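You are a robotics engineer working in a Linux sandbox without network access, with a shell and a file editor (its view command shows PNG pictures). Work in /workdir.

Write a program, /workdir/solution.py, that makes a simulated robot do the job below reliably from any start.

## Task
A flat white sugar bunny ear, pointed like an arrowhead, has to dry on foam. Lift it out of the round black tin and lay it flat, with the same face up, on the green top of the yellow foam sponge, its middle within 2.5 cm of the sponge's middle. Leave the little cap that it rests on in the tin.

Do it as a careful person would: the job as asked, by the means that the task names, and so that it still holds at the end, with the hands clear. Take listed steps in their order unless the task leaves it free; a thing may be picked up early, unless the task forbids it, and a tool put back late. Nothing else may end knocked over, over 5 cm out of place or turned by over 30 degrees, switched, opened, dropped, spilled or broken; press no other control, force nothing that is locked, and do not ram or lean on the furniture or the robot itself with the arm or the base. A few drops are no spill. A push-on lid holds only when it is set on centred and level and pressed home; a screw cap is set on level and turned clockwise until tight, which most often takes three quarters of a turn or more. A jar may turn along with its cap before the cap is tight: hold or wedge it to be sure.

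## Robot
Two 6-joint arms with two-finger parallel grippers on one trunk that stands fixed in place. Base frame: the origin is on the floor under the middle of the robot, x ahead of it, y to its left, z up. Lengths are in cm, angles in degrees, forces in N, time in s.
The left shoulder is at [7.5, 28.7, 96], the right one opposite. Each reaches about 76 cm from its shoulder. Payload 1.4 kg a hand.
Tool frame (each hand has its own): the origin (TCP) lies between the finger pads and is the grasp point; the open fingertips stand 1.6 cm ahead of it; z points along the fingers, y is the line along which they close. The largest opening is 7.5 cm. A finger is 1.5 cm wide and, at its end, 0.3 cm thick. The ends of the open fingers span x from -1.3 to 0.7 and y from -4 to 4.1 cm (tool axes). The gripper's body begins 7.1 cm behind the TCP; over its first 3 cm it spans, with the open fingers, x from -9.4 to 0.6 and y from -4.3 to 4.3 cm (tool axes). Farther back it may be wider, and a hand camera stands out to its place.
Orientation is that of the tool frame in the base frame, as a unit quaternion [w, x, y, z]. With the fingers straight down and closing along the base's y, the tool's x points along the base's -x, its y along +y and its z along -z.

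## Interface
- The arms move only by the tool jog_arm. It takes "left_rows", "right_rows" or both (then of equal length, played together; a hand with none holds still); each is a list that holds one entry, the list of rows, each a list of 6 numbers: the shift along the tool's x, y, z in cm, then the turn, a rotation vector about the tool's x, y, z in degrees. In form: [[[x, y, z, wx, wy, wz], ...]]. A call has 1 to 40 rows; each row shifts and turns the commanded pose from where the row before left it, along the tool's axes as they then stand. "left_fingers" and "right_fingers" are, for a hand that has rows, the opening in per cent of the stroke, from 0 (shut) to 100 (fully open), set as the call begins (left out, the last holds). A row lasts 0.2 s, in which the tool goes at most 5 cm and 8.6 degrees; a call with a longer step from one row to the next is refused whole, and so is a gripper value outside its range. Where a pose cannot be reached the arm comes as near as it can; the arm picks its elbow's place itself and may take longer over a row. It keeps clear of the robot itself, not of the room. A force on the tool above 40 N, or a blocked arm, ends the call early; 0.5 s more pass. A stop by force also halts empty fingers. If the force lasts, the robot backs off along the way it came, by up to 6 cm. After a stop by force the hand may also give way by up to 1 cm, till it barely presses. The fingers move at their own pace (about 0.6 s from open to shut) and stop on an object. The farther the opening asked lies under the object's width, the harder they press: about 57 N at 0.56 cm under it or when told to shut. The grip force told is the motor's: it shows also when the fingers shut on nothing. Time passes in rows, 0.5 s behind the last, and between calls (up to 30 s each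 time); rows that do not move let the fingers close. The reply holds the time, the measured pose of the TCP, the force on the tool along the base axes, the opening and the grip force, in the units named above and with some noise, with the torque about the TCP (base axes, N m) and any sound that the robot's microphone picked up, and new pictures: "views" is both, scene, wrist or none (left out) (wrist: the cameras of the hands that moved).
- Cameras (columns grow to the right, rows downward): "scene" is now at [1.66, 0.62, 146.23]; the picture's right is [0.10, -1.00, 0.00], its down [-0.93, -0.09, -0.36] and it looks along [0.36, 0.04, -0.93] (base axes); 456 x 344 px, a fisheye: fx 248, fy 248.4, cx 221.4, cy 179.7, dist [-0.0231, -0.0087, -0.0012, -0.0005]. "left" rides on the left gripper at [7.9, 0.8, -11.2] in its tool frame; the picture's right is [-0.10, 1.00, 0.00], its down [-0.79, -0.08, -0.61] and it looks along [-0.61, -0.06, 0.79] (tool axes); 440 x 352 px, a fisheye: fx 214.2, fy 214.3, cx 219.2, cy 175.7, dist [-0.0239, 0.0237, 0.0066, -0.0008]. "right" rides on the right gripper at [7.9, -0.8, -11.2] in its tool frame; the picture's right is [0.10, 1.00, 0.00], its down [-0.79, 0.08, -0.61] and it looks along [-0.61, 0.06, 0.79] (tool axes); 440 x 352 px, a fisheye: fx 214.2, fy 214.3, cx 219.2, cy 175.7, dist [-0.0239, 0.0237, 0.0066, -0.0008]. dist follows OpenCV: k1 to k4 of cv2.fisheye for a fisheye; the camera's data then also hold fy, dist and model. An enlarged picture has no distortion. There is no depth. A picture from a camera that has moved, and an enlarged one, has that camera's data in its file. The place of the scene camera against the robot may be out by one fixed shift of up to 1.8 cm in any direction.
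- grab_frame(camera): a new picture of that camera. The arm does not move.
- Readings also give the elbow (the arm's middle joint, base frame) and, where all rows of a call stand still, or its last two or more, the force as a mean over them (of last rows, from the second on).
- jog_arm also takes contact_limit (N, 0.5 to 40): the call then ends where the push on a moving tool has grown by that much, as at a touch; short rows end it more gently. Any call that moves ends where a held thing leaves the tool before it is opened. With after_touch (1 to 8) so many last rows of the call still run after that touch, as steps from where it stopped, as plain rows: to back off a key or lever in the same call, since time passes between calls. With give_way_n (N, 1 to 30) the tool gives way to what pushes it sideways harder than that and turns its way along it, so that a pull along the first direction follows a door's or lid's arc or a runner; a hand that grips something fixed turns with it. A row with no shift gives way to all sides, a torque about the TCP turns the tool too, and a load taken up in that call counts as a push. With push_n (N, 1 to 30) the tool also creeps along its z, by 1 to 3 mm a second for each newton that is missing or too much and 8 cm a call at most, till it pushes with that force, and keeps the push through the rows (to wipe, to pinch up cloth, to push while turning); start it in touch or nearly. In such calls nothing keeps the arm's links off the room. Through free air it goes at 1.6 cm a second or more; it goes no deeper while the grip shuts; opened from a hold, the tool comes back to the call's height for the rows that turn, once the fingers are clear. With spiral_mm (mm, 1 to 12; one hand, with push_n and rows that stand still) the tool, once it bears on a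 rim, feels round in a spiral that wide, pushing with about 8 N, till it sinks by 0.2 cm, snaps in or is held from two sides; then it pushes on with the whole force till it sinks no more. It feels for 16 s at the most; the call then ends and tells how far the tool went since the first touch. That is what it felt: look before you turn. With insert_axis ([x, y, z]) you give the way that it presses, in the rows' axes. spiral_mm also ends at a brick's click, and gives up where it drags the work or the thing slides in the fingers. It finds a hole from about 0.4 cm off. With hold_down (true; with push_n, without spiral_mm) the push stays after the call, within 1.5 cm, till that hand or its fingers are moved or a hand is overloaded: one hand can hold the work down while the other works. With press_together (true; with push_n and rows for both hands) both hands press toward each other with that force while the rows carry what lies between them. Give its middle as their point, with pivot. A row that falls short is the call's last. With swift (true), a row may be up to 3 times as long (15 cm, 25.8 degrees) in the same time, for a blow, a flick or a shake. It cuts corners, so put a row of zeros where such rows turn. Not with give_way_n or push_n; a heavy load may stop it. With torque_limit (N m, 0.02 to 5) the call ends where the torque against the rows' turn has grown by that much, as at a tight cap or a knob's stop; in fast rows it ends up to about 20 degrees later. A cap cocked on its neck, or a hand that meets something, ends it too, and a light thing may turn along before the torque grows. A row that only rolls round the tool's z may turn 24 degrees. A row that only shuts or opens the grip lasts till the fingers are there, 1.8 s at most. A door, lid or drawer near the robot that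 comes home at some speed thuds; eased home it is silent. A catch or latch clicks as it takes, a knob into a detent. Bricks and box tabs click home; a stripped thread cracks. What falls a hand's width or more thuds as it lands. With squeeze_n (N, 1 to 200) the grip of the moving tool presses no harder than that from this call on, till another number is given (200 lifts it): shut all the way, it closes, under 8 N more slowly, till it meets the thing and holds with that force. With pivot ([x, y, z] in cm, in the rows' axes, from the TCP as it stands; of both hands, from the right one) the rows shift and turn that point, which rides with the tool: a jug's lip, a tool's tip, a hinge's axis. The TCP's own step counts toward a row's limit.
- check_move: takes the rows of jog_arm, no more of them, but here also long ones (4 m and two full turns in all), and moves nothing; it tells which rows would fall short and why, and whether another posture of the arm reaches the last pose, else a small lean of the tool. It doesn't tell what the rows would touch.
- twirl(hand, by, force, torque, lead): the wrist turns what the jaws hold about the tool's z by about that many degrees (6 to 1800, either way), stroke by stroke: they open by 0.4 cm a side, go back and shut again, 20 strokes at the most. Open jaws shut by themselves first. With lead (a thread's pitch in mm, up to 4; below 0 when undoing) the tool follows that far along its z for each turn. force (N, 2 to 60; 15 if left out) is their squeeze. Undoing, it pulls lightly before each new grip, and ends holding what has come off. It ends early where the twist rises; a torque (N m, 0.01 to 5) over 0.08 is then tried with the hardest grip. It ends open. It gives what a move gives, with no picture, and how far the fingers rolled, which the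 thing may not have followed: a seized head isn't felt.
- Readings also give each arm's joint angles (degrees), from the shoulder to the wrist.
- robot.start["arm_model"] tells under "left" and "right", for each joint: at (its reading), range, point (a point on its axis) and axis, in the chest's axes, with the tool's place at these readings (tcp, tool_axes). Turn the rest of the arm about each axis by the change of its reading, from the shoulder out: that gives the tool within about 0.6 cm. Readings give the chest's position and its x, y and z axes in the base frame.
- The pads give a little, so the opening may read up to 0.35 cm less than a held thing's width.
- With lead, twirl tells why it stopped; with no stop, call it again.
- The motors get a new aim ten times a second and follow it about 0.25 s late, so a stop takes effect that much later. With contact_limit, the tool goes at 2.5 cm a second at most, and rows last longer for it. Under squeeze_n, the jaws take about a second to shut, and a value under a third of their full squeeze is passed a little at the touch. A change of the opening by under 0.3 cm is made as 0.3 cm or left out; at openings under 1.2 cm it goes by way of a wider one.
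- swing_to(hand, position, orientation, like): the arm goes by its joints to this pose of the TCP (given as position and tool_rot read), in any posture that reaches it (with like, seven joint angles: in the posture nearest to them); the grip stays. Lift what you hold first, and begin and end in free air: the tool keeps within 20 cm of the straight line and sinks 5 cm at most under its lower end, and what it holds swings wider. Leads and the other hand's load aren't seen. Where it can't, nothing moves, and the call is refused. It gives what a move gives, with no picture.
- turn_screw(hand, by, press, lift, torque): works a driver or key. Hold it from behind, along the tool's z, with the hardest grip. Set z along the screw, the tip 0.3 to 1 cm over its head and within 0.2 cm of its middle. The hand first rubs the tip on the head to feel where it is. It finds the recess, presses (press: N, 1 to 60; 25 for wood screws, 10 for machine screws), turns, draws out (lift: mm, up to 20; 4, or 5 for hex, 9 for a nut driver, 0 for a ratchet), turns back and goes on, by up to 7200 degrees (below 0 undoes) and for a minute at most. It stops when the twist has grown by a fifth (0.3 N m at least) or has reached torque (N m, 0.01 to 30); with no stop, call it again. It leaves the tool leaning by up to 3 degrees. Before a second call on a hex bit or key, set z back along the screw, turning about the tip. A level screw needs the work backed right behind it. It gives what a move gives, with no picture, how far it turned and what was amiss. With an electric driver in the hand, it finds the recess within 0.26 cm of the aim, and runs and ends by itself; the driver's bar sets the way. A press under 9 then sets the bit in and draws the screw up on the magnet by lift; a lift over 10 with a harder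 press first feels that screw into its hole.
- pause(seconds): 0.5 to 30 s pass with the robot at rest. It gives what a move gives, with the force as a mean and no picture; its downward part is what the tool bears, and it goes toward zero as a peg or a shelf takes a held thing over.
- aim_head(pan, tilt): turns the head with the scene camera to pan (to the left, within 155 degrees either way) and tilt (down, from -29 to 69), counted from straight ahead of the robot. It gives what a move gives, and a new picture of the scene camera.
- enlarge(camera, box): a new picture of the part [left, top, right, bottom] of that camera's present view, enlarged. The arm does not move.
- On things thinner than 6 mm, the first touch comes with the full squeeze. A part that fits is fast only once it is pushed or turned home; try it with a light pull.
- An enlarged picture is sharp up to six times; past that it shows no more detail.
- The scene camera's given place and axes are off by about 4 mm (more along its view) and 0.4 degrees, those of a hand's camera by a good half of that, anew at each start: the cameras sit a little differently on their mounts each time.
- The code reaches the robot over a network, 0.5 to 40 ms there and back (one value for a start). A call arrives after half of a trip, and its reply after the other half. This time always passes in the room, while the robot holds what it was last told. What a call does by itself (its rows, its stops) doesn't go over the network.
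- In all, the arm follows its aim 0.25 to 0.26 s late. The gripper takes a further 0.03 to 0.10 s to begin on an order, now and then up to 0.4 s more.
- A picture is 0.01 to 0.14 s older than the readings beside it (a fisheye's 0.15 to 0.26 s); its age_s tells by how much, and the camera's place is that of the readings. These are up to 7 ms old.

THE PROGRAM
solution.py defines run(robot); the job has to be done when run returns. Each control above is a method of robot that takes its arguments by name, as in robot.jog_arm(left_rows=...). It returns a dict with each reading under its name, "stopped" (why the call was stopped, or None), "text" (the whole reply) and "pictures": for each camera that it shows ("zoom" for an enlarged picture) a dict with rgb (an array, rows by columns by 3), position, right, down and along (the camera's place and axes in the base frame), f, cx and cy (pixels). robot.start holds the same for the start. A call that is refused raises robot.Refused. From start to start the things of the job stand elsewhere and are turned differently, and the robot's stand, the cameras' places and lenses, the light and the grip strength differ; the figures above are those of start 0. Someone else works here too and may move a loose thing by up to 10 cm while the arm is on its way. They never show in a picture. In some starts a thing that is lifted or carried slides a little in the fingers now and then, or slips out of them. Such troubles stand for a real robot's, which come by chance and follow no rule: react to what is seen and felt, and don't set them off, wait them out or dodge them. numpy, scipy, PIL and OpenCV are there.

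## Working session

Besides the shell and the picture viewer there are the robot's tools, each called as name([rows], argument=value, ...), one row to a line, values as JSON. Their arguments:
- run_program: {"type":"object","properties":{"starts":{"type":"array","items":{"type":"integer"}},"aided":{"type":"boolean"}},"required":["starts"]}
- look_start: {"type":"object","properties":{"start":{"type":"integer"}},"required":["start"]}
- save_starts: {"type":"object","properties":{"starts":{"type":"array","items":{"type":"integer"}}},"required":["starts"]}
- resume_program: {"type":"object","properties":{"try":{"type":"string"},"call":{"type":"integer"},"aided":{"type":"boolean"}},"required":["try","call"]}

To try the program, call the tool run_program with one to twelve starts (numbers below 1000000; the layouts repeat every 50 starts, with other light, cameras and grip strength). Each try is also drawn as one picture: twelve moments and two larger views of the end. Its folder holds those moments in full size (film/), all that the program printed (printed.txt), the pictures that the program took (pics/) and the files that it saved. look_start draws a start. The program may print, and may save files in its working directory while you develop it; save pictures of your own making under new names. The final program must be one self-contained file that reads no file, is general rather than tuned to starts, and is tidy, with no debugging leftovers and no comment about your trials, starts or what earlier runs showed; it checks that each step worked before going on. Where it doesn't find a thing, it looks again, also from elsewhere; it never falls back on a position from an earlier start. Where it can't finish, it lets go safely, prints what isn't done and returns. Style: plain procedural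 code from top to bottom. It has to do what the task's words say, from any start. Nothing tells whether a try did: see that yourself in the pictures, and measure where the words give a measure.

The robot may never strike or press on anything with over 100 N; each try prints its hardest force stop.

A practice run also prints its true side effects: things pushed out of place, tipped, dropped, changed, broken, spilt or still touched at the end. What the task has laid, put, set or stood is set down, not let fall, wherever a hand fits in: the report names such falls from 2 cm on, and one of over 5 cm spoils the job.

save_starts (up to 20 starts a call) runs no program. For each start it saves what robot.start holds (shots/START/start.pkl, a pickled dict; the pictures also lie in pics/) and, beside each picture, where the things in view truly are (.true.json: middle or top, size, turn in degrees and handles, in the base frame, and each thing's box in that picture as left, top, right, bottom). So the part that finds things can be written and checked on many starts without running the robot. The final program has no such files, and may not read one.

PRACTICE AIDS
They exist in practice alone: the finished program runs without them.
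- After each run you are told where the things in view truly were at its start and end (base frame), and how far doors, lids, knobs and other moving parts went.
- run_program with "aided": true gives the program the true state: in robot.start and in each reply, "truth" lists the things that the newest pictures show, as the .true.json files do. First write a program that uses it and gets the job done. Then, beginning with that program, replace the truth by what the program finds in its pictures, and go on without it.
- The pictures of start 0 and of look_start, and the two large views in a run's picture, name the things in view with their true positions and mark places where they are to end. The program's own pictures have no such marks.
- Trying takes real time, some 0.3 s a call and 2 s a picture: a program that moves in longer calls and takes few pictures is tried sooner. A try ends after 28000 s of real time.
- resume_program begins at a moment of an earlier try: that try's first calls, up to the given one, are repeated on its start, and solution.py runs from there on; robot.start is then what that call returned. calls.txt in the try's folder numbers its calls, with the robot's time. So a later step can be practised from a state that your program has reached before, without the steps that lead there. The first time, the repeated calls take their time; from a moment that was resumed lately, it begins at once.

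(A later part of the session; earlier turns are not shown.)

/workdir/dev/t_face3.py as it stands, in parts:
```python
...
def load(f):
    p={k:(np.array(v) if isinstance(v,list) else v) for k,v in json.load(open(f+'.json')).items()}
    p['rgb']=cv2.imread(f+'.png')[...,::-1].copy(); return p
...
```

```bash
cd /workdir; sed -n 380,720p solution.py
```

```text
def close_up(robot, hand, point, half=36):
    return take_in(hand, enlarge_at(robot, hand['name'], placed(hand, hand['lens']), point, half))


def locate_hand(robot, hand, scene):
    """Match the table's grain to the map to learn the hand's true pose; gives the picture or None."""
    pic = robot.grab_frame(camera=hand['name'])['pictures'][hand['name']]
    seen = take_in(hand, pic)
    cells, marks = grain_marks(top_view([seen], TABLE_Z))
    if len(cells) < 30:
        return None
    map_cells, map_marks = scene['grain']
    pairs = [(a.queryIdx, a.trainIdx) for a, b in cv2.BFMatcher().knnMatch(marks, map_marks, k=2)
             if a.distance < 0.8 * b.distance]
    if len(pairs) < 30:
        return None
    here, there = cells[[a for a, _ in pairs]], map_cells[[b for _, b in pairs]]
    agree = cv2.findHomography(here, there, cv2.RANSAC, 3)[1].ravel() > 0
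    if agree.sum() < 30:
        return None
    pixels, points = project(seen, map_points(here[agree], TABLE_Z)), map_points(there[agree], TABLE_Z)

    known = np.r_[hand['shift'], hand['twist']]
    leeway = np.repeat([0.5, 0.025], 3) * (0.7 if known.any() else 5)

    def misses(x):
        gaps = project(placed(dict(hand, shift=x[:3], twist=x[3:]), pic), points) - pixels
        return np.r_[gaps.ravel(), (x - known) / leeway]
    fit = least_squares(misses, known, loss='soft_l1', f_scale=0.5)
    if np.linalg.norm(fit.x[:3]) > 5 or np.linalg.norm(fit.x[3:]) > np.radians(14):
        return None
    hand.update(shift=fit.x[:3], twist=fit.x[3:])
    return placed(hand, pic)


def see_fingertip(robot, hand, side):
    """Where one open finger shows on the tool's plane through TIP: (y of its back, z of its end)."""
    step = 0.008
    y, z = np.meshgrid(side * (STROKE / 2 + np.arange(-0.8, 1.6, step)), np.arange(3.4, -1.4, -step))
    tip, axes = true_pose(hand)
    pic = close_up(robot, hand, tip + axes @ ([TIP[0], side * STROKE / 2, 1.0] - hand['tip']))
    tip, axes = true_pose(hand)
    grey = sample(pic, tip + (np.stack([0 * y + TIP[0], y, z], -1) - hand['tip']) @ axes.T).mean(-1)
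    dark, light = np.percentile(grey, [3, 70])
    count, labels, stats, _ = cv2.connectedComponentsWithStats((grey < (dark + light) / 2).astype(np.uint8))
    if count < 2 or light < 2 * dark + 20:
        return None
    finger = labels == 1 + np.argmax(stats[1:, cv2.CC_STAT_AREA])
    end = np.argmax(finger.sum(1) >= 5)
    rows = np.arange(end + round(0.3 / step), end + round(1.3 / step))
    if end < 5 or rows[-1] >= len(finger):
        return None
    back = y[0, -1 - np.argmax(finger[rows, ::-1], 1)]
    if np.std(back - np.polyval(np.polyfit(rows, back, 1), rows)) > 0.01:
        return None
    return np.array([back.mean(), z[end, 0]])


def locate_fingertips(robot, hand):
    """Measure the fingertips' place before the hand's camera, against the bright room."""
    for yaw, tilt in ((0, 68), (25, 70), (-20, 65), (15, 80), (-10, 55)):
        if hand['tip_seen']:
            break
        move(robot, hand, np.array([44, 42 * hand['side'], 103]),
             tool_axes(np.radians(yaw) * hand['side'], np.radians(tilt)), step=4.0)
        set_fingers(robot, hand, STROKE)
        ends = [see_fingertip(robot, hand, side) for side in (-1, 1)]
        if ends[0] is not None and ends[1] is not None:
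            seen = np.array([TIP[0], *(ends[0] + ends[1]) / 2])
            tip = hand['eye'] + (seen - hand['eye']) * TIP_SPAN / (ends[1][0] - ends[0][0])
            if np.linalg.norm(tip - TIP) < 1.4:
                hand['tip'], hand['tip_seen'] = tip, True
    return hand['tip_seen']


# ---------------------------------------------------------------- moving a hand

def jog(robot, hand, rows, **options):
    """Play rows and let the hand come to rest; False if the call ended early."""
    name = hand['name']
    try:
        reply = robot.jog_arm(**{name + '_rows': [rows + [[0.0] * 6] * 2]}, **options)
    except robot.Refused as reason:
        print('A move of the', name, 'hand was refused:', reason)
        hand['aim'] = hand['read']
        return False
    hand['read'], hand['width'] = read_pose(reply, name), reply[name + '_gripper_width']
    if reply['stopped'] or 'out of reach' in reply['text']:
        print('The', name, 'hand stopped early:', reply['stopped'] or 'out of reach')
        hand['aim'] = hand['read']
        return False
    return True


def posture(hand, position, axes):
    """The arm at a read pose: (shoulder to wrist in cm, then the elbow's and the wrist's bend and its roll)."""
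    wrist = position + axes @ WRIST - hand['pivot']
    out = heading(np.arctan2(wrist[1], wrist[0]))
    lean = np.arctan2(axes[:, 2] @ out, -axes[2, 2])
    ahead = wrist @ out - hand['shoulder_out'] - WRIST_LINK * np.sin(lean)
    over = wrist[2] + WRIST_LINK * np.cos(lean)
    span = np.hypot(ahead, over)
    elbow = np.arccos(np.clip((span ** 2 - FOREARM ** 2 - UPPER_ARM ** 2) / (2 * UPPER_ARM * FOREARM), -1, 1))
    forearm = np.arctan2(over, ahead) - np.arctan2(UPPER_ARM * np.sin(elbow), FOREARM + UPPER_ARM * np.cos(elbow))
    return span, *np.degrees([elbow, np.pi / 2 + forearm - lean, wrist_roll(hand, wrist + hand['pivot'], axes)])


def aim_at(robot, hand, position, axes, step):
    """Shift the commanded pose along a straight line, by at most step cm a row.

    Rows are shorter where the elbow has to turn fast, or the shoulder would lag and the hand dip."""
    start, now = hand['aim']
    shift, turn = position - start, Rotation.from_matrix(now.T @ axes).as_rotvec()
    parts = np.linspace(0, 1, 31)
    elbows = [posture(hand, start + shift * part, now @ turn_by(turn * part))[1] for part in parts]
    least = max(np.linalg.norm(shift) / step, np.degrees(np.linalg.norm(turn)) / (2 * step), 0.9)
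    clock = np.r_[0, np.cumsum(np.maximum(np.abs(np.diff(elbows)) / (1 + step), least * parts[1]))]
    rows = []
    for share in np.diff(np.interp(np.linspace(0, clock[-1], int(clock[-1]) + 2), clock, parts)):
        rows.append(np.r_[now.T @ shift * share, np.degrees(turn) * share].tolist())
        now = now @ turn_by(turn * share)
    hand['aim'] = position, axes
    return all(jog(robot, hand, rows[i:i + 38]) for i in range(0, len(rows), 38))


def move(robot, hand, tip, axes, step=3.0):
    """Send the fingertips to a pose; they stop up to a centimetre short of it."""
    return aim_at(robot, hand, *pose_to_read(hand, tip, axes), step)


def nudge(robot, hand, tip):
    """Add what the fingertips lack of a place to the command, which makes up for the arm's lag."""
    aim, axes = hand['aim']
    lack = hand['frame'] @ (tip - true_pose(hand)[0])
    if (aim - hand['read'][0]) @ lack > 2.2 * np.linalg.norm(lack):
        print('Something holds the', hand['name'], 'hand up.')
        return False
    return aim_at(robot, hand, aim + lack, axes, 0.5)


def set_fingers(robot, hand, width, squeeze=200):
    options = {hand['name'] + '_fingers': 100 * width / STROKE, 'squeeze_n': squeeze}
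    return jog(robot, hand, [[0.0] * 6] * 3, **options)


def rise(robot, hand, step=2.0):
    """Bring the fingertips straight up, clear of the tin's rim."""
    tip, axes = true_pose(hand)
    return tip[2] > CARRY_Z - 1 or move(robot, hand, above(hand, tip, axes, CARRY_Z + 0.8), axes, step)


def ease(robot, hand, toward):
    """Go to a high pose on a bearing from the shoulder where all joints are far from their ends."""
    tip = np.array([*(hand['pivot'] + 46 * heading(toward))[:2], RIM_Z + 14])
    return move(robot, hand, tip, tool_axes(toward, np.radians(55)), 3.5)


def travel(robot, hand, tip, axes, step):
    """Move above the things: straight, or else by way of an easy pose."""
    if move(robot, hand, tip, axes, step):
        return True
    ease(robot, hand, bearing(hand, true_pose(hand)[0]))
    return move(robot, hand, tip, axes, step)


def park(robot, hand):
    """Take the hand up and away to its side, out of the scene camera's view of the table."""
    for _ in range(4):
        rise(robot, hand)
        there = true_pose(hand)[0][2] > RIM_Z + 1 and travel(
            robot, hand, np.array([27, 46 * hand['side'], 100]), tool_axes(0, np.radians(15)), 4.0)
        if there and np.linalg.norm(hand['aim'][0] - hand['read'][0]) < 1.8:
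            return
        hand['aim'] = hand['read']      # the command is not where it was thought to be, so start from the hand


# ---------------------------------------------------------------- choosing poses

def slack(hand, tip, axes):
    """How far the arm stays from its limits at a pose; three degrees count as a centimetre."""
    span, _, bend, roll = posture(hand, *pose_to_read(hand, tip, axes))
    return min(UPPER_ARM + FOREARM - span, span - 15, (BEND_LIMIT - bend) / 3, (ROLL_LIMIT - abs(roll)) / 3)


def to_wall(points, tin):
    beside = np.abs(apart(points, tin) - TIN_RADIUS + TIN_WALL / 2) - TIN_WALL / 2
    return np.hypot(np.maximum(beside, 0), np.maximum(points[:, 2] - RIM_Z, 0))


def to_sponge(points, sponge):
    local = (points - sponge[:3]) @ turn_by(sponge[3] * UP)
    return np.linalg.norm(np.maximum(np.c_[np.abs(local[:, :2]) - SPONGE_SIZE / 2, local[:, 2]], 0), axis=1)


def clearance(tip, axes, scene):
    """How far the hand stays from the tin and the sponge, and its camera from the table."""
    balls, radii = tip + (HAND_BALLS[:, :3] - TIP) @ axes.T, HAND_BALLS[:, 3]
    gaps = to_wall(balls, scene['tin'])
    if tip[2] < SPONGE_TOP_Z - 1.5:
        gaps = np.minimum(gaps, to_sponge(balls, scene['sponge']))
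    return min((gaps - radii).min(), balls[0, 2] - radii[0] - TABLE_Z)


def in_sight(ear, eye, scene):
    """Whether a camera at eye sees the ear past the tin and the sponge."""
    line = np.linspace(ear[:3] + EAR_THICKNESS * UP, eye, 50)[3:]
    return to_wall(line, scene['tin']).min() > 0.25 and to_sponge(line, scene['sponge']).min() > 0.2


def above(hand, tip, axes, z):
    """The place at the level z on the way up from tip, drawn in where the arm's reach is short."""
    top = np.array([*tip[:2], z])
    return top - heading(bearing(hand, tip)) * np.clip(2.5 - slack(hand, top, axes), 0, 0.35 * abs(z - tip[2]))


def tightness(hand, tip, axes, scene):
    """A cost that grows as a pose, or the way up from it, nears the arm's limits or a thing."""
    reach = slack(hand, tip, axes)
    room = clearance(tip, axes, scene) if reach > 0.7 else -1
    if room > -0.4:
        top = above(hand, tip, axes, CARRY_Z)
        reach = min(reach, slack(hand, top, axes))
        room = min(room, *(clearance(tip + (top - tip) * part, axes, scene) for part in (0.3, 0.6)))
    if reach < 0.7 or room < -0.4:
        return np.inf
    return 5 / reach ** 2 + 2.6 / max(room, 0.25) ** 2 + 100 * max(0.25 - room, 0)


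def grip(ear, yaw, tilt, depth):
    """Where the fingertips' corners go to have the ear in the middle of the pads, and the width they meet."""
    rim = outline(ear, EAR_RIM)
    across = rim @ heading(yaw + np.pi / 2)
    touch = rim[[across.argmin(), across.argmax()]].mean(0)
    sunk, slope = touch[2] - rim[:, 2].min() + EAR_THICKNESS / 2 + depth, max(abs(np.tan(tilt)), 0.01)
    behind = (min(sunk / slope, 1.3) - sunk * slope) / 2 * heading(yaw)
    if tilt < 0:    # leant backward, the far corners are the lowest
        behind = -behind - FINGER_WIDTH * tool_axes(yaw, tilt)[:, 0]
    return touch - sunk * UP - behind, np.ptp(across)


def cap_in_way(tip, yaw, width, cap):
    """How deep the fingertips' path cuts into the bare cap."""
    path = np.array([tip + ahead * heading(yaw) + side * (width / 2 + out) * heading(yaw + np.pi / 2)
                     for ahead in (0, 0.7, 1.4) for side in (-1, 1) for out in (0, 0.9)])
    return 0 if cap is None else max(0, CAP_RADIUS + 0.4 - apart(path, cap).min())


def grasp_styles(raised):
    """Grasps to choose from: (cost, turn of the hand from the ear's yaw, tilt, cant), in degrees.

    The cap is wider than the ear but shorter, so on the cap the ear is taken by its two ends, and there
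    is room to cant the hand for more reach.  Off a flat top it is best taken by its long sides."""
    if raised:
        return [((skew / 7) ** 2 + ((tilt - 20) / 12) ** 2 + (cant / 8) ** 2, ends + skew, tilt, cant)
                for ends in (90, 270) for skew in range(-16, 17, 8)
                for tilt in np.arange(0, 46, 2.5) for cant in range(-10, 11, 5)]
    turns = ([(abs(skew) / 8, sides + skew) for sides in (0, 180) for skew in range(-45, 46, 15)]
             + [(3 + abs(skew) / 8, ends + skew) for ends in (90, 270) for skew in range(-24, 25, 8)])
    return [(cost + ((tilt - 10) / 12) ** 2 + abs(tilt) / 8 * (60 < turn % 180 < 120), turn, tilt, 0)
            for cost, turn in turns for tilt in np.arange(-20, 46, 2.5)]


def grasp_options(hand, ear, scene):
    """The grasps that this hand has reach and room for: (cost, turn, tilt, cant); one that missed costs more."""
    options = []
    for cost, *angles in grasp_styles(raised=scene['depth'] == DEEP):
        turn, tilt, cant = np.radians(angles)
        tip, width = grip(ear, ear[3] + turn, tilt, scene['depth'])
        axes = tool_axes(ear[3] + turn, tilt, cant)
        cost += tightness(hand, tip, axes, scene)
        if cost < np.inf:
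            eye = tip + axes @ (hand['eye'] - TIP)
            cost += sum(2 * (not in_sight(ear, eye + height * UP, scene)) for height in (0, 1, 2, 4, 7, 12))
            cost += 8 * cap_in_way(tip, ear[3] + turn, width, scene['cap'])
            for place, used in hand['tried']:
                if apart(place, ear) < 2 and np.trace(axes.T @ used) > 2.75:
                    cost = 1.5 * cost + 2
            options.append((cost, turn, tilt, cant))
    return options


def lay_options(hand, spot, scene):
    """Ways to bring the ear to a spot, or a little short of it: (cost, place, yaw, tilt)."""
    toward = bearing(hand, spot[:3])
    options = []
    for short in (0, 0.6, 1.2):
        place = spot[:3] - short * heading(toward)
        for swing in range(-60, 61, 15):
            for tilt in np.radians(np.arange(8, 63, 3)):
                yaw = toward + np.radians(swing)
                cost = tightness(hand, place - 0.5 * heading(yaw), tool_axes(yaw, tilt), scene)
                if cost < np.inf:
                    options.append((cost + (swing / 40) ** 2 + 4 * short ** 2, place, yaw, tilt))
        if len(options) > 12:
            break
    return options


def best_lay(lays, grasp_tilt):
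    """The cheapest way to lay an ear that was taken at grasp_tilt, and its cost; tipping it costs."""
    costs = [lay[0] + (np.degrees(lay[3] - grasp_tilt) / 14) ** 2
             if abs(lay[3] - grasp_tilt) < np.radians(43) else np.inf for lay in lays]
    return (min(costs), lays[np.argmin(costs)]) if costs else (np.inf, None)


def best_grasp(hand, ear, spot, scene):
    """The cheapest grasp from which this hand can go on to the spot: (cost, turn, tilt, cant)."""
    grasps, lays = grasp_options(hand, ear, scene), lay_options(hand, spot, scene)
    onward = {tilt: best_lay(lays, tilt)[0] / 2 for tilt in {grasp[2] for grasp in grasps}}
    return min([(cost + onward[tilt], turn, tilt, cant) for cost, turn, tilt, cant in grasps],
               default=(np.inf, 0, 0, 0))


def relay_spot(hands, scene):
    """A bare spot on the table that both hands reach with ease, or None."""
    spots = [spot for spot in scene['bare'] if apart(spot, scene['tin']) > TIN_RADIUS + 6
             and apart(spot, scene['sponge']) > 11]
    return min(spots, default=None, key=lambda spot: max(apart(spot, hand['pivot']) for hand in hands)
               + 0.2 * apart(spot, scene['ear']))


def plan(hands, scene):
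    """The hand and the spot for the ear's next move: the sponge, or else a stop on the way to it."""
    best_cost, best = np.inf, (None, None)
    for spot, detour in ((scene['sponge'], 0), (relay_spot(hands, scene), 30)):
        if spot is not None and detour < best_cost and (detour == 0 or apart(spot, scene['ear']) > 3):
            costs = [detour + best_grasp(hand, scene['ear'], spot, scene)[0] for hand in hands]
            if min(costs) < best_cost:
                best_cost, best = min(costs), (hands[np.argmin(costs)], spot)
    return best


# ---------------------------------------------------------------- the steps of the job

def find_ear(scene, pics, leeway):
    """Look for the ear in pictures and set it on the level of what it lies on."""
    fits = [(*fit_ear(pic, shape, CAP_TOP_Z, leeway), pic) for shape in (PINK_INSET, EAR_RIM) for pic in pics]
    score, ear, pic = max(fits, key=lambda fit: fit[0])
    if score < 0.76:
```

```bash
cd /workdir; sed -n 720,1060p solution.py
```

```text
    if score < 0.76:
        return
    pixel = project(pic, ear[:3])
    on_cap = scene['cap'] is None or apart(on_level(pic, pixel, CAP_TOP_Z), scene['cap']) < 1.8
    level = CAP_TOP_Z if on_cap else TIN_FLOOR_Z
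    ray = np.array([on_level(pic, pixel, z) for z in np.linspace(SPONGE_TOP_Z, TABLE_Z + 1, 9)])
    if to_sponge(ray, scene['sponge']).min() < 0.3:
        level = SPONGE_TOP_Z
    elif apart(on_level(pic, pixel, level), scene['tin']) > TIN_RADIUS:
        level = TABLE_Z
    scene.update(ear=np.r_[on_level(pic, pixel, level), ear[3], 0, 0], pink_up=shows_pink(pic, ear),
                 depth=DEEP if level == CAP_TOP_Z else SHALLOW)


def look_over_table(robot, pan, tilt):
    """What the scene camera shows of the table and the things; None without the tin or the sponge."""
    lens = robot.aim_head(pan=pan, tilt=tilt)['pictures']['scene']
    pics = [enlarge_at(robot, 'scene', lens, [48, y, TABLE_Z], 75) for y in (-27, 0, 27)]
    tin, sponge, view = find_tin(pics), find_sponge(pics), top_view(pics, TABLE_Z)
    if tin is None or sponge is None:
        print('The', 'tin' if tin is None else 'sponge', 'is not seen.')
        return None
    scene = {'tin': tin, 'sponge': sponge, 'cap': find_cap(pics, tin), 'ear': None,
             'grain': grain_marks(view), 'bare': bare_spots(view)}
    find_ear(scene, pics, FAR_OFF)
    return scene


def look_by_hand(robot, hand, scene):
    """Look into the places that the tin and the sponge hide from the scene camera."""
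    for thing, back in ((scene['tin'], 8), (scene['sponge'], 0), (scene['tin'], -8)):
        toward = bearing(hand, thing[:3])
        for roll in (-87, 87):
            axes = tool_axes(toward, np.radians(35)) @ turn_by(np.radians(roll) * UP)
            eye = np.array([*thing[:2], CARRY_Z + 15]) - back * heading(toward)
            tip = eye + axes @ (hand['tip'] - hand['eye'])
            if scene['ear'] is None and slack(hand, tip, axes) > 1 and move(robot, hand, tip, axes, 4.0):
                pic = locate_hand(robot, hand, scene)
                if pic is not None:
                    find_ear(scene, [pic], LYING)
    park(robot, hand)


def survey(robot, hands):
    """Take the hands away and find the things, with the head and then the hands; None if one is missing."""
    for hand in hands:
        park(robot, hand)
    scene = None
    for pan, tilt in ((0, 55), (14, 64), (-14, 46)):
        seen = look_over_table(robot, pan, tilt)
        scene = scene if seen is None else seen
        if scene is not None and scene['ear'] is not None:
            break
    if scene is None:
        return None
    for hand in hands:
        locate_hand(robot, hand, scene)
        if scene['ear'] is None:
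            look_by_hand(robot, hand, scene)
    return None if scene['ear'] is None else scene


def vantage(hand, tip, axes, ear, yaw, scene):
    """The fingertips' place, shifted ahead as far as the hand's camera needs to see all of the ear."""
    near_side = ear[:3] - heading(yaw)
    for ahead in range(0, 13, 3):
        view = tip + ahead * heading(yaw)
        if slack(hand, view, axes) > 0.5 and in_sight(near_side, view + axes @ (hand['eye'] - TIP), scene):
            return view
    return tip


def approach(robot, hand, scene, spot):
    """Come down over the ear in stages, looking at each; gives (ear, turn, tilt) or None."""
    ear = scene['ear']
    _, turn, tilt, cant = best_grasp(hand, ear, spot, scene)
    seen_close = False
    for stage, z in enumerate((CARRY_Z + 2, CARRY_Z + 1, ear[2] + 6, ear[2] + 3)):
        axes = tool_axes(ear[3] + turn, tilt, cant)
        tip, width = grip(ear, ear[3] + turn, tilt, scene['depth'])
        goal = above(hand, tip, axes, z)
        if stage == 0:
            goal = vantage(hand, goal, axes, ear, ear[3] + turn, scene)
        if not (travel if stage < 2 else move)(robot, hand, goal, axes, 3.0):
            return None
        if stage >= 2 and true_pose(hand)[0][2] > z + 2:
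            print('Something holds the', hand['name'], 'hand up.')
            return None
        if stage == 0:
            locate_hand(robot, hand, scene)
        elif stage == 1:
            set_fingers(robot, hand, width + 1.3)
        pic = close_up(robot, hand, ear[:3])
        score, seen = fit_ear(pic, PINK_INSET, ear[2], LYING)
        if score < 0.6:
            score, seen = fit_ear(pic, EAR_RIM, ear[2], LYING)
        if score < 0.45 or np.linalg.norm(seen[:3] - ear[:3]) > 2.5:
            may_be_hidden = stage in (1, 2) or seen_close or not in_sight(ear, pic['position'], scene)
            if scene['depth'] == DEEP or not may_be_hidden:
                print('The ear is not where it was seen.')
                return None
            continue
        seen_close = stage >= 2
        scene['pink_up'] |= shows_pink(pic, seen)
        if score < 0.62:
            continue
        hand['shift'] = hand['shift'] + ear[:3] - seen[:3]
        turn += np.pi * round((ear[3] - seen[3]) / np.pi)
        ear = np.r_[ear[:3], seen[3:]]
        if stage == 0:
            cost, turn, tilt, cant = best_grasp(hand, ear, spot, scene)
            if cost == np.inf:
                return None
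    return ear, turn, tilt


def track(robot, hand, ear, leeway, within):
    """The ear's pose as the hand's camera now shows its pink inset near the given pose, or None."""
    score, seen = fit_ear(close_up(robot, hand, ear[:3]), PINK_INSET, ear[2], leeway)
    return seen if score > 0.6 and np.linalg.norm(seen[:3] - ear[:3]) < within else None


def pinch(robot, hand, ear, yaw, tilt, depth, leeway):
    """Lower the fingertips on either side of the ear and shut them.

    Gives the ear's mid-level rim about the fingertips, in tool axes, or None."""
    for height in (1.4, 1.1, 1.1, 1.1, 0.5, 0, -0.1, -0.1):
        tip = true_pose(hand)[0]
        goal, width = grip(ear, yaw, tilt, depth)
        if height == 1.1 and apart(goal, tip) < 0.2:
            continue
        if height < 0 and tip[2] < goal[2] + 0.12:
            break
        goal[2] = min(goal[2] + height, tip[2] - 0.35 * (height == 0))
        if height < 1.4:    # a stretched arm overshoots small sideways steps
            goal[:2] = tip[:2] + 0.6 * (goal - tip)[:2]
        if not nudge(robot, hand, goal):
            return None
        seen = track(robot, hand, ear, leeway, 0.7)
        ear = ear if seen is None else seen
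    if seen is None and ear[2] < CAP_TOP_Z - 0.5:    # the height is not sure, so go on down to the hard top
        for _ in range(2):
            nudge(robot, hand, true_pose(hand)[0] - 0.25 * UP)
    set_fingers(robot, hand, 0, SQUEEZE)
    for _ in range(5):
        if hand['width'] > width + 0.05:    # the fingertips bear too hard on the top to slide over it
            nudge(robot, hand, true_pose(hand)[0] + 0.2 * UP)
    if not (1.8 < hand['width'] < 2.4 or 2.9 < hand['width'] < 3.7):    # its sides or its ends, but not the cap
        print('The fingers did not close on the ear alone.')
        return None
    tip, axes = true_pose(hand)
    rim = (outline(ear, (*EAR_RIM[:2], EAR_THICKNESS / 2)) - tip) @ axes
    return rim - [0, rim[:, 1].mean(), 0]


def holding(hand):
    return hand['width'] > 1.2


def lift(robot, hand):
    """Raise the held ear clear of the tin's rim; False if it stays behind or does not get that high."""
    tip, axes = true_pose(hand)
    nudge(robot, hand, above(hand, tip, axes, tip[2] + 3.2))
    if holding(hand):
        move(robot, hand, above(hand, tip, axes, CARRY_Z), axes, 2.0)
    return holding(hand) and true_pose(hand)[0][2] > RIM_Z + 1.5


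def take_over(robot, hand, ear, yaw):
    """Come up to the ear that the other hand holds and pinch it between that hand's fingers."""
    for height in (8, 5, 3):
        tip, width = grip(ear, yaw, TAKER_TILT, DEEP)
        if not move(robot, hand, tip + height * UP, tool_axes(yaw, TAKER_TILT)):
            return None
        if height == 8:
            set_fingers(robot, hand, width + 1.3)
        ear = track(robot, hand, ear, HELD, 3.0)
        if ear is None:
            print('The pink face does not show on the other side.')
            return None
    return pinch(robot, hand, ear, yaw, TAKER_TILT, DEEP, HELD)


def turn_over(robot, giver, taker, rim, tilt):
    """Hold the ear up on edge and let the other hand take it from its pink side; gives its rim there."""
    side = taker['side']
    swing, quarter = turn_by(np.radians(15) * side * UP), turn_by([side * np.pi / 2, 0, 0])
    ease(robot, taker, np.radians(20) * side)
    ease(robot, giver, np.radians(30) * side)
    taken = None
    meeting = np.array([45, 20 * side, RIM_Z + 11])
    if move(robot, giver, meeting, swing @ quarter @ tool_axes(0, tilt)) and holding(giver):
        taker['frame'] = swing @ quarter.T
        tip, axes = true_pose(giver)
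        points = (tip + rim @ axes.T) @ taker['frame']
        middle = points.mean(0)
        ear = np.r_[middle - EAR_THICKNESS / 2 * UP, np.arctan2(*(points[0] - middle)[1::-1]), 0, 0]
        taken = take_over(robot, taker, ear, side * np.pi / 2)
        taker['frame'] = np.eye(3)
    empty, full = (taker, giver) if taken is None else (giver, taker)
    set_fingers(robot, empty, 5.0)
    tip, axes = true_pose(empty)
    move(robot, empty, tip - axes[:, 2] * max(0, 7 - np.linalg.norm(tip - true_pose(full)[0])), axes, 1.5)
    ease(robot, empty, np.radians(20) * empty['side'])
    park(robot, empty)
    ease(robot, full, np.radians(30) * empty['side'])
    return taken


def follow_sponge(robot, hand, scene, low):
    """Check the sponge's place from above it, or else with the head; True if the hand has to come again."""
    pic = locate_hand(robot, hand, scene)
    sponge = None if pic is None or pic['position'][2] < SPONGE_TOP_Z + 6 else find_sponge([pic])
    moved = np.inf if sponge is None else apart(sponge, scene['sponge'])
    if (2.5 if low else 1.2) < moved < 12:
        scene['sponge'][:] = sponge
        return True
    if moved >= 12 and not low and not scene.get('looked again'):
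        scene['looked again'] = True
        ease(robot, hand, np.radians(20) * hand['side'])
        seen = look_over_table(robot, 0, 55)
        if seen is not None:
            scene['sponge'][:] = seen['sponge']
        return True
    return False


def set_down(robot, hand, goal):
    """Sink in ever shorter steps and let the ear go just short of the goal; pressing would shove the sponge."""
    nudge(robot, hand, np.r_[goal[:2], min(goal[2] + 2, true_pose(hand)[0][2])])
    for _ in range(8):
        tip = true_pose(hand)[0]
        gap = tip[2] - goal[2]
        if gap < 0.55 or not holding(hand) or not nudge(robot, hand, tip - max(0.4 * gap, 0.25) * UP):
            break
    if not holding(hand) or true_pose(hand)[0][2] > goal[2] + 1.5:
        rise(robot, hand)
        return False
    set_fingers(robot, hand, hand['width'] + 1.6)
    return True


def lay(robot, hand, scene, spot, rim, grasp_tilt):
    """Carry the ear to the spot and set it down there; False if that did not work."""
    low = False
    for _ in range(10):
        cost, way = best_lay(lay_options(hand, spot, scene), grasp_tilt)
        if cost == np.inf:
            return False
        _, place, yaw, tilt = way
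        axes = tool_axes(yaw, tilt)
        about = rim @ axes.T
        goal = place - [*about.mean(0)[:2], min(about[:, 2].min() - EAR_THICKNESS / 2, 0)]
        there = (move if low else travel)(
            robot, hand, above(hand, goal, axes, goal[2] + 2.5 if low else CARRY_Z), axes, 2.5)
        if not holding(hand):
            return False
        if spot is not scene['sponge']:
            locate_hand(robot, hand, scene)
        elif follow_sponge(robot, hand, scene, low):
            there = False
        if there and low:
            return set_down(robot, hand, goal)
        low = there
        if not there:
            rise(robot, hand)
    return False


def put_back(robot, hand, tip, axes):
    """Return the held ear to the pose that it was taken from."""
    if true_pose(hand)[0][2] > RIM_Z + 1.5:
        travel(robot, hand, above(hand, tip, axes, CARRY_Z), axes, 2.5)
    move(robot, hand, above(hand, tip, axes, tip[2] + 2.5), axes, 2.0)
    set_down(robot, hand, tip)


def move_ear(robot, hands, scene):
    """Take the ear one move toward lying pink face up on the sponge; True if it was set down."""
    hand, spot = plan(hands, scene)
    if hand is None:
        print('Neither hand can get at the ear.')
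        return False
    other = hands[1] if hand is hands[0] else hands[0]
    way = approach(robot, hand, scene, spot) if locate_fingertips(robot, hand) else None
    hand['tried'].append((scene['ear'], true_pose(hand)[1]))
    if way is None:
        return False
    ear, turn, tilt = way
    relay, face_down = relay_spot(hands, scene), not scene['pink_up'] and scene['depth'] != DEEP
    if face_down and (abs(np.sin(turn)) > 0.6 or tilt < 0) and relay is not None and apart(relay, ear) > 3:
        spot, face_down = relay, False      # turning it over needs a square grip, so first bring it into the open
    if face_down:
        locate_fingertips(robot, other)
    rim = pinch(robot, hand, ear, ear[3] + turn, tilt, scene['depth'], LYING)
    taken_from = true_pose(hand)
    if rim is not None and lift(robot, hand):
        taken = turn_over(robot, hand, other, rim, tilt) if face_down else None
        if taken is not None:
            hand, rim, tilt, spot = other, taken, TAKER_TILT, scene['sponge']
        for place in (spot, relay if spot is scene['sponge'] else scene['sponge']):
            if place is not None and holding(hand) and lay(robot, hand, scene, place, rim, tilt):
                return True
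    if rim is not None and holding(hand):
        print('The ear cannot be carried on and is put back.')
        put_back(robot, hand, *taken_from)
    set_fingers(robot, hand, 4.7)
    return False


def pink_face_up(robot, hands, scene):
    """Whether the pink face is up, as it was in the tin; a hand looks closely if the head does not see it."""
    hand, spot = (None, None) if scene['pink_up'] else plan(hands, scene)
    if hand is not None:
        approach(robot, hand, scene, spot)
        park(robot, hand)
    return scene['pink_up']


def run(robot):
    hands = [new_hand(robot.start, name) for name in ('left', 'right')]
    laid = False
    for attempts_left in range(8, -1, -1):
        scene = survey(robot, hands)
        if scene is None:
            print('Not done: the ear, the tin or the sponge could not be found.')
            return
        off_middle = apart(scene['ear'], scene['sponge'])
        if laid and off_middle < 1.9 and pink_face_up(robot, hands, scene):
            print('Done: the ear lies pink face up on the sponge, %.1f cm from its middle.' % off_middle)
            if scene['cap'] is None:
                print('Not confirmed: the cap could not be seen in the tin.')
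            return
        laid = attempts_left > 0 and move_ear(robot, hands, scene)
    print('Not done: the ear has not been laid face up on the middle of the sponge.')
```

View /workdir/runs/061_start36/film.png

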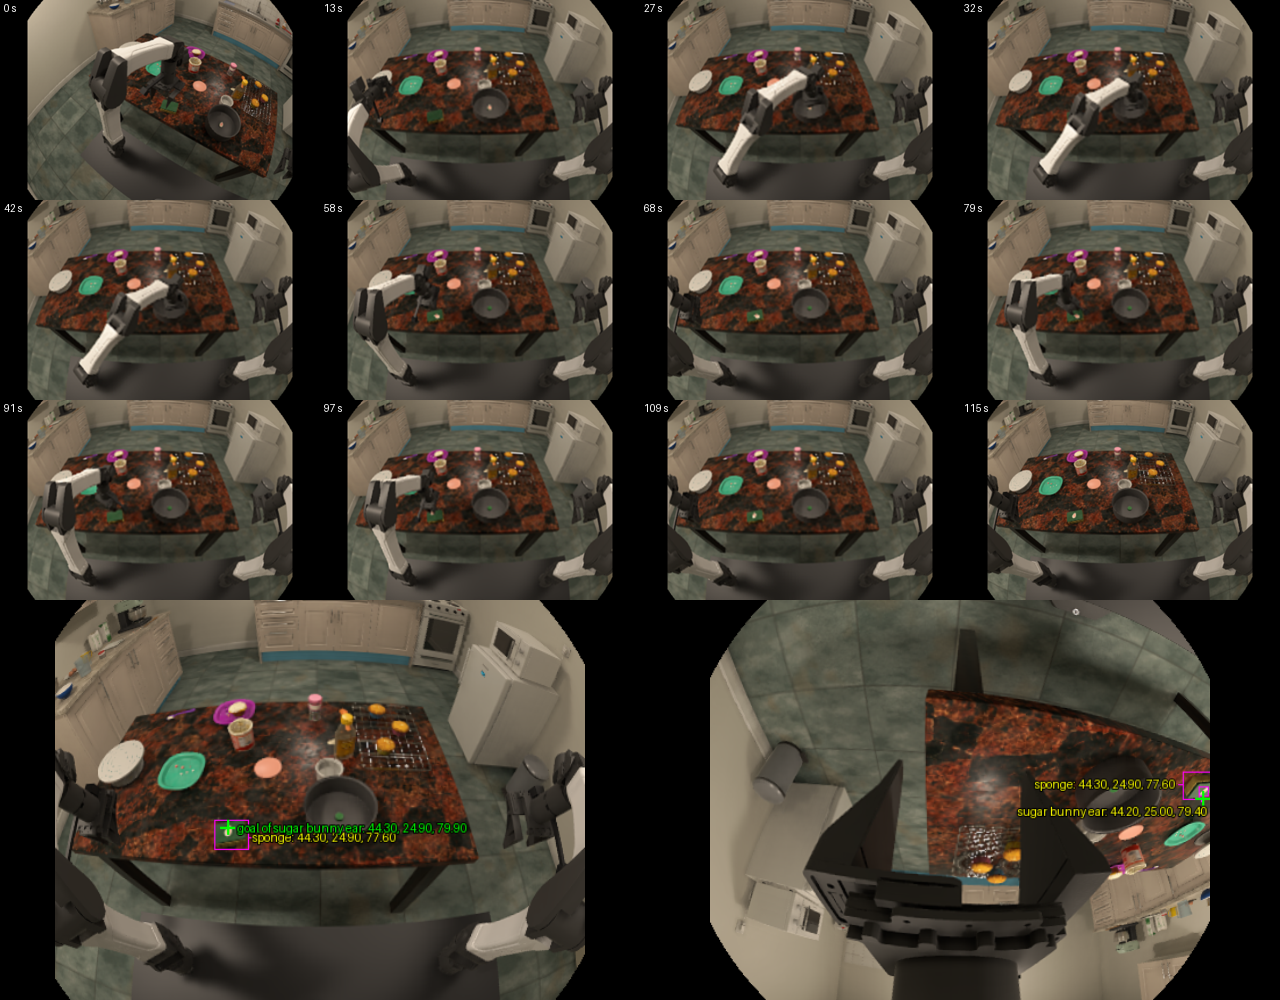

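View /workdir/runs/061_start33/film.png

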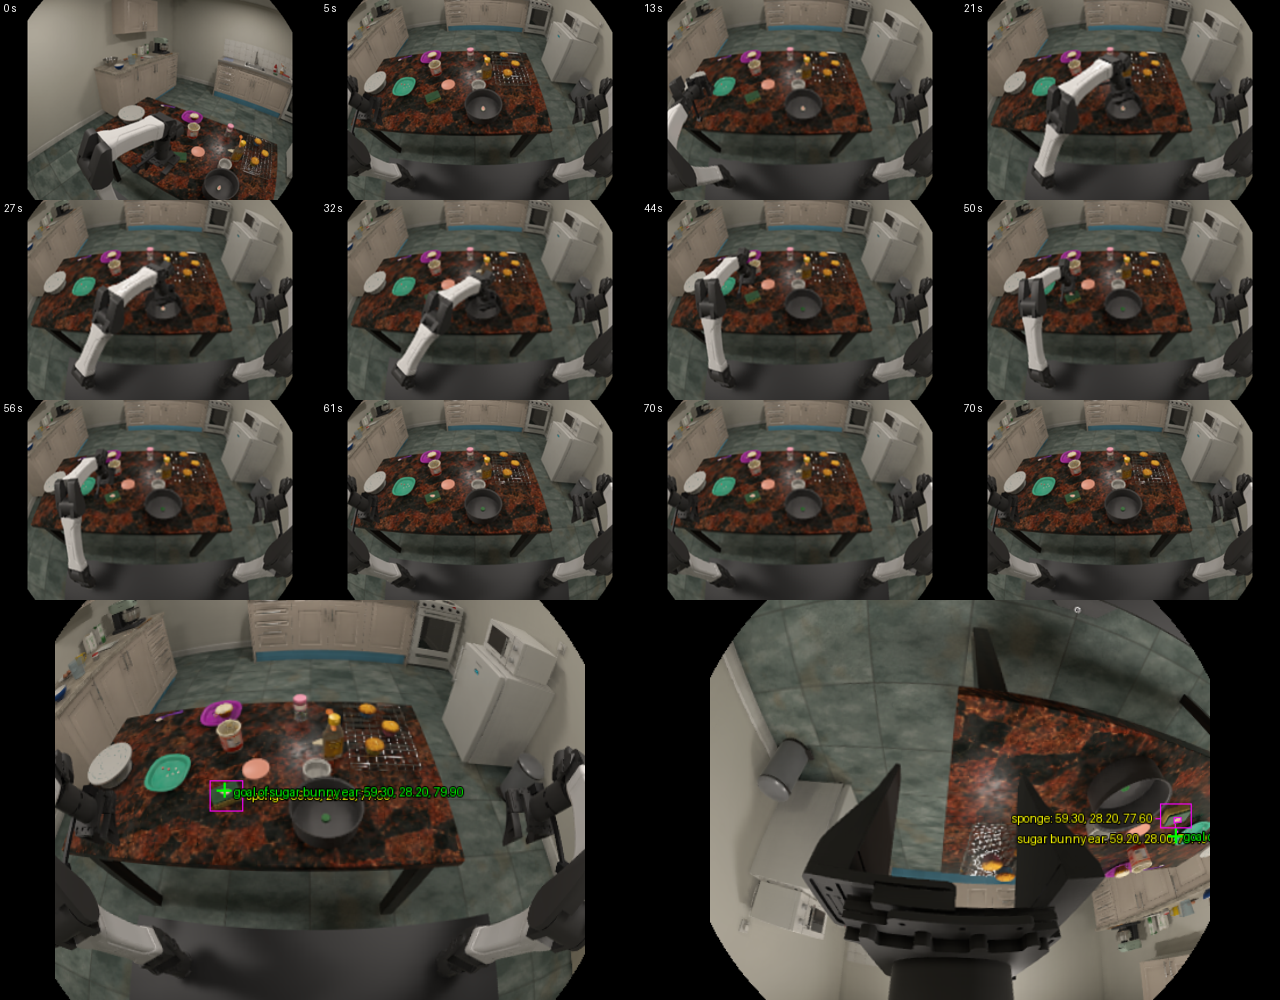

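```bash
cd /workdir/runs/061_start36; ls . pics film; cat printed.txt; cut -c1-260 calls.txt
```

```text
.:
calls.txt
film
film.png
pics
printed.txt
solution.py

film:
00_0s.png
01_13s.png
02_27s.png
03_32s.png
04_42s.png
05_58s.png
06_68s.png
07_79s.png
08_91s.png
09_97s.png
10_109s.png
11_115s.png

pics:
000_left.json
000_left.png
000_right.json
000_right.png
000_scene.json
000_scene.png
003_scene.json
003_scene.png
004_zoom.json
004_zoom.png
005_zoom.json
005_zoom.png
006_zoom.json
006_zoom.png
007_left.json
007_left.png
008_right.json
008_right.png
012_zoom.json
012_zoom.png
013_zoom.json
013_zoom.png
016_left.json
016_left.png
017_zoom.json
017_zoom.png
020_zoom.json
020_zoom.png
023_zoom.json
023_zoom.png
025_zoom.json
025_zoom.png
027_zoom.json
027_zoom.png
030_zoom.json
030_zoom.png
032_zoom.json
032_zoom.png
034_zoom.json
034_zoom.png
036_zoom.json
036_zoom.png
039_zoom.json
039_zoom.png
041_zoom.json
041_zoom.png
043_zoom.json
043_zoom.png
056_scene.json
056_scene.png
057_zoom.json
057_zoom.png
058_zoom.json
058_zoom.png
059_zoom.json
059_zoom.png
060_left.json
060_left.png
061_right.json
061_right.png
064_left.json
064_left.png
065_zoom.json
065_zoom.png
069_zoom.json
069_zoom.png
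071_zoom.json
071_zoom.png
074_zoom.json
074_zoom.png
076_zoom.json
076_zoom.png
078_zoom.json
078_zoom.png
081_zoom.json
081_zoom.png
087_left.json
087_left.png
090_left.json
090_left.png
101_scene.json
101_scene.png
102_zoom.json
102_zoom.png
103_zoom.json
103_zoom.png
104_zoom.json
104_zoom.png
105_left.json
105_left.png
106_right.json
106_right.png
The left hand stopped early: stopped in row 23 (left hand): the held thing left the tool; the commanded pose is now the measured one
Done: the ear lies pink face up on the sponge, 0.3 cm from its middle.
1 2.1 s jog_arm
2 3.5 s jog_arm
3 4.9 s aim_head
4 5.0 s enlarge
5 5.0 s enlarge
6 5.0 s enlarge
7 8.6 s grab_frame
8 9.0 s grab_frame
9 12.8 s jog_arm
10 14.4 s jog_arm
11 14.4 s enlarge
12 14.4 s enlarge
13 21.4 s jog_arm
14 21.4 s grab_frame
15 21.8 s enlarge
16 23.4 s jog_arm
17 25.1 s jog_arm
18 25.1 s enlarge
19 26.6 s jog_arm
20 26.6 s enlarge
21 28.0 s jog_arm
22 28.0 s enlarge
23 30.3 s jog_arm
24 30.3 s enlarge
25 31.6 s jog_arm
26 31.6 s enlarge
27 32.8 s jog_arm
28 32.9 s enlarge
29 34.1 s jog_arm
30 34.1 s enlarge
31 35.3 s jog_arm
32 35.4 s enlarge
33 36.6 s jog_arm
34 36.6 s enlarge
35 37.9 s jog_arm
36 37.9 s enlarge
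37 39.3 s jog_arm
38 39.3 s enlarge
39 41.9 s jog_arm
40 44.3 s jog_arm
41 46.2 s jog_arm
42 51.4 s jog_arm
43 53.5 s jog_arm
44 56.1 s jog_arm
45 58.0 s jog_arm
46 60.6 s jog_arm
47 61.7 s jog_arm
48 62.8 s aim_head
49 62.8 s enlarge
50 62.8 s enlarge
51 62.9 s enlarge
52 67.4 s grab_frame
53 67.9 s grab_frame
54 72.7 s jog_arm
55 72.8 s grab_frame
56 73.3 s enlarge
57 75.1 s jog_arm
58 76.9 s jog_arm
59 76.9 s enlarge
60 78.1 s jog_arm
61 78.2 s enlarge
62 79.4 s jog_arm
63 79.4 s enlarge
64 81.6 s jog_arm
65 81.7 s enlarge
66 83.1 s jog_arm
67 83.2 s enlarge
68 84.4 s jog_arm
69 84.4 s enlarge
70 86.9 s jog_arm
71 89.2 s jog_arm
72 90.8 s jog_arm
73 94.6 s jog_arm
74 94.6 s grab_frame
75 96.6 s jog_arm
76 96.7 s grab_frame
77 98.7 s jog_arm
78 100.0 s jog_arm
79 101.4 s jog_arm
80 102.5 s jog_arm
81 104.3 s jog_arm
82 106.2 s jog_arm
83 108.8 s jog_arm
84 109.9 s jog_arm
85 110.9 s aim_head
86 111.0 s enlarge
87 111.0 s enlarge
88 111.0 s enlarge
89 114.8 s grab_frame
90 115.2 s grab_frame
```

```bash
cd /workdir; ls dev; cat dev/mk.py; cat dev/summ.py; grep -n '# DBG' dev/main.py | cut -c1-220; grep -l "left the tool" runs/*/printed.txt | tr '\n' ' '
```

```text
a.png
b.png
core.py
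core_old.py
exp.py
layouts.pkl
lib.py
loc.py
m0.png
m12.png
m24.png
main.py
main_v1.py
main_v2.py
main_v3.py
main_v4.py
main_v5.py
main_v6.py
main_v7.py
main_v8.py
main_v9.py
mk.py
mont.py
o.txt
ov.py
p_back.py
p_drop.py
p_flip.py
p_high.py
p_moved.py
p_slide.py
p_sq.py
shape.py
shape2.py
summ.py
t_cap.py
t_cover.py
t_face.py
t_face2.py
t_face3.py
t_len.py
t_meet.py
t_meet2.py
t_pink.py
t_plan.py
t_plan2.py
t_rim.py
t_rim2.py
t_scene.py
t_shape.py
t_slide.py
t_tip.py
t_top.py
util.py
v.png
v2.png
"""solution.py = a dev program with its prints sent to log.txt and its close-ups kept for tests."""
import sys
s=open('dev/main.py').read()+''.join('\n\n'+open(f).read() for f in sys.argv[1:])
s=s.replace('def run(robot):','def job(robot):')
s+='''

def run(robot):
    import builtins, traceback, pickle
    out, shots = [], []
    def log(*a):
        line = ' '.join(str(x) for x in a)
        out.append(line)
        if line[:1].isupper():
            builtins.print(line[:150])
    plain = close_up
    def kept(robot, hand, point, *a, **k):
        pic = plain(robot, hand, point, *a, **k)
        shots.append(dict(pic, rgb=cv2.imencode('.png', pic['rgb'])[1], point=np.array(point), tip=true_pose(hand), width=hand['width'], line=len(out)))
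        return pic
    globals().update(print=log, close_up=kept)
    if 'patch' in globals():
        patch(robot)
    try:
        job(robot)
    except Exception:
        log('Crash', traceback.format_exc()[-140:])
        out.append(traceback.format_exc())
    open('log.txt', 'w').write('\\n'.join(out) + '\\n')
    pickle.dump(shots, open('shots.pkl', 'wb'))
'''
open('solution.py','w').write(s)
import sys,glob,re
for d in sorted(glob.glob(f'runs/{sys.argv[1]}_start*')):
    L=open(d+'/log.txt').read().split('\n'); o=[]
    for i,l in enumerate(L):
        t=l.strip()
        if t.startswith('grasp'): o.append('\n     '+re.sub(' +',' ',t[6:]))
        elif t.startswith('see'):
            m=re.search(r'tip-ear \[(.*)\]',t).group(1).split(); o.append(('?' if 'None' in t else '')+'%.1f'%float(m[2]))
        elif t.startswith('lifted'): o.append('w'+t[7:])
        elif t.startswith('risen'): o.append('r'+t.split()[1])
        elif t.startswith('lay'):
            x='L'+re.sub(' +',' ',t[t.rindex('['):])
            if o[-1]!=x: o.append(x)
        elif t.startswith('down'):
            m=re.search(r'\[(.*)\]',t).group(1).split(); o.append('d%.1f'%float(m[2]))
        elif t.startswith('stalled'): o.append('STALL')
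        elif t.startswith('NOT'): o.append('NOLOC')
        elif l[:1].isupper(): o.append('|'+t[:44]+'|')
    print(d[5:],' '.join(o).lstrip())
13:np.set_printoptions(suppress=True, precision=2, linewidth=200)  # DBG
240:    print('      pink', np.median(read_off(pink, inner) - read_off(pink, border)).round(3), glare)  # DBG
280:    print('      tin score', round(score, 2), np.sort((edged * plain)[apart(map_grid(0), map_points(cell, 0)) > 5])[-1].round(2))  # DBG
400:        print('      NOT located', len(pairs))  # DBG
405:        print('      NOT located', len(pairs), agree.sum())  # DBG
417:        print('      NOT located', fit.x)  # DBG
420:    print('      located', hand['name'], agree.sum(), fit.x[:3], np.degrees(fit.x[3:]), 'tip', true_pose(hand)[0])  # DBG
459:            print('      tips', hand['name'], yaw, tilt, tip)  # DBG
479:        print('      ', [l for l in reply['text'].split('\n') if not l.startswith(('left_', 'right_', 'chest', 'head'))], reply[name + '_joint angles'], 'tip', true_pose(hand)[0], 'slack', slack(hand, *true_pose(hand
525:    print('         lead', ((aim - hand['read'][0]) @ lack / max(np.linalg.norm(lack), 1e-6)).round(2), np.linalg.norm(lack).round(2))  # DBG
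563:        print('      parked', there, hand['aim'][0] - hand['read'][0])  # DBG
720:            print('   plan', spot, np.array(costs))  # DBG
732:    print('      ear scores', np.array([fit[0] for fit in fits]))  # DBG
758:    print('   scene tin', scene['tin'], 'sponge', scene['sponge'], 'ear', scene['ear'], scene.get('pink_up'))  # DBG
819:        print('      arrived', true_pose(hand)[0] - goal)  # DBG
831:        print('   approach', round(z, 1), seen, round(score, 2))  # DBG
847:            print('   grasp', hand['name'], round(cost, 2), np.degrees([turn, tilt, cant]), 'slack', slack(hand, grip(ear, ear[3] + turn, tilt, scene['depth'])[0], tool_axes(ear[3] + turn, tilt, cant)).round(1))  # D
856:    print('      see', seen, round(score, 2), 'w', hand['width'], 'tip-ear', true_pose(hand)[0] - (ear if score < 0.6 else seen)[:3])  # DBG
881:            print('      feel', true_pose(hand)[0] - ear[:3])  # DBG
885:            print('      stalled', hand['width'], width, true_pose(hand)[0] - ear[:3])  # DBG
887:    track(robot, hand, ear, leeway, 0.7)  # DBG
904:    print('   lifted', hand['width'])  # DBG
907:    print('   risen', hand['width'], true_pose(hand)[0])  # DBG
957:    print('      sponge', sponge, 'w', hand['width'])  # DBG
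976:        print('      down', tip - goal, hand['width'])  # DBG
995:        print('   lay', round(cost, 2), place, np.degrees([yaw, tilt]))  # DBG
runs/007_start0/printed.txt runs/007_start3/printed.txt runs/011_start3/printed.txt runs/011_start7/printed.txt runs/014_start1/printed.txt runs/017_start20/printed.txt runs/018_start26/printed.txt runs/022_start2/printed.txt runs/022_start6/printed.txt runs/035_start11/printed.txt runs/035_start13/printed.txt runs/035_start23/printed.txt runs/035_start27/printed.txt runs/035_start4/printed.txt runs/036_start27/printed.txt runs/036_start54/printed.txt runs/037_start206/printed.txt runs/039_start255/printed.txt runs/039_start273/printed.txt runs/046_start4/printed.txt runs/052_start407/printed.txt runs/052_start424/printed.txt runs/053_start401/printed.txt runs/053_start403/printed.txt runs/053_start405/printed.txt runs/053_start415/printed.txt runs/053_start422/printed.txt runs/057_start615/printed.txt runs/057_start711/printed.txt runs/057_start800/printed.txt runs/057_start821/printed.txt runs/059_start1008/printed.txt runs/059_start1026/printed.txt runs/060_start1113/printed.txt runs/060_start1120/printed.txt runs/060_start615/printed.txt runs/061_start36/printed.txt 
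```

```bash
cd /workdir; ls shots | tr '\n' ' '; echo; python - <<'E'
import json,glob,os
f=sorted(glob.glob('shots/*/pics/*scene*.true.json'))
print(len(f), f[:2])
print(json.dumps(json.load(open(f[0])))[:2500])
E
```

```text
0 1 10 11 12 13 14 15 16 17 18 19 2 20 21 22 23 24 25 26 27 28 29 3 4 5 6 7 8 9 
30 ['shots/0/pics/000_scene.true.json', 'shots/1/pics/000_scene.true.json']
{"time_s": 0.0, "things": [{"name": "sugar bunny ear", "centre": [51.0, -15.0, 77.7], "size": [3.5, 2.2, 0.4], "yaw": 0.0, "tilt": 0, "foot_top_z": [77.5, 77.9]}, {"name": "sponge", "centre": [48.7, 18.1, 77.6], "corners": [[54.0, 17.4, 76.3], [51.4, 22.8, 77.7], [43.4, 18.8, 78.9], [46.0, 13.4, 76.3]], "top_z": 79.2, "box": [178, 128, 198, 138]}, {"name": "cake tin", "centre": [51.0, -15.0, 79.7], "size": [21.0, 20.7, 7.5], "yaw": -90.0, "tilt": 0, "foot_top_z": [76.0, 83.5], "box": [253, 88, 320, 153]}]}
```

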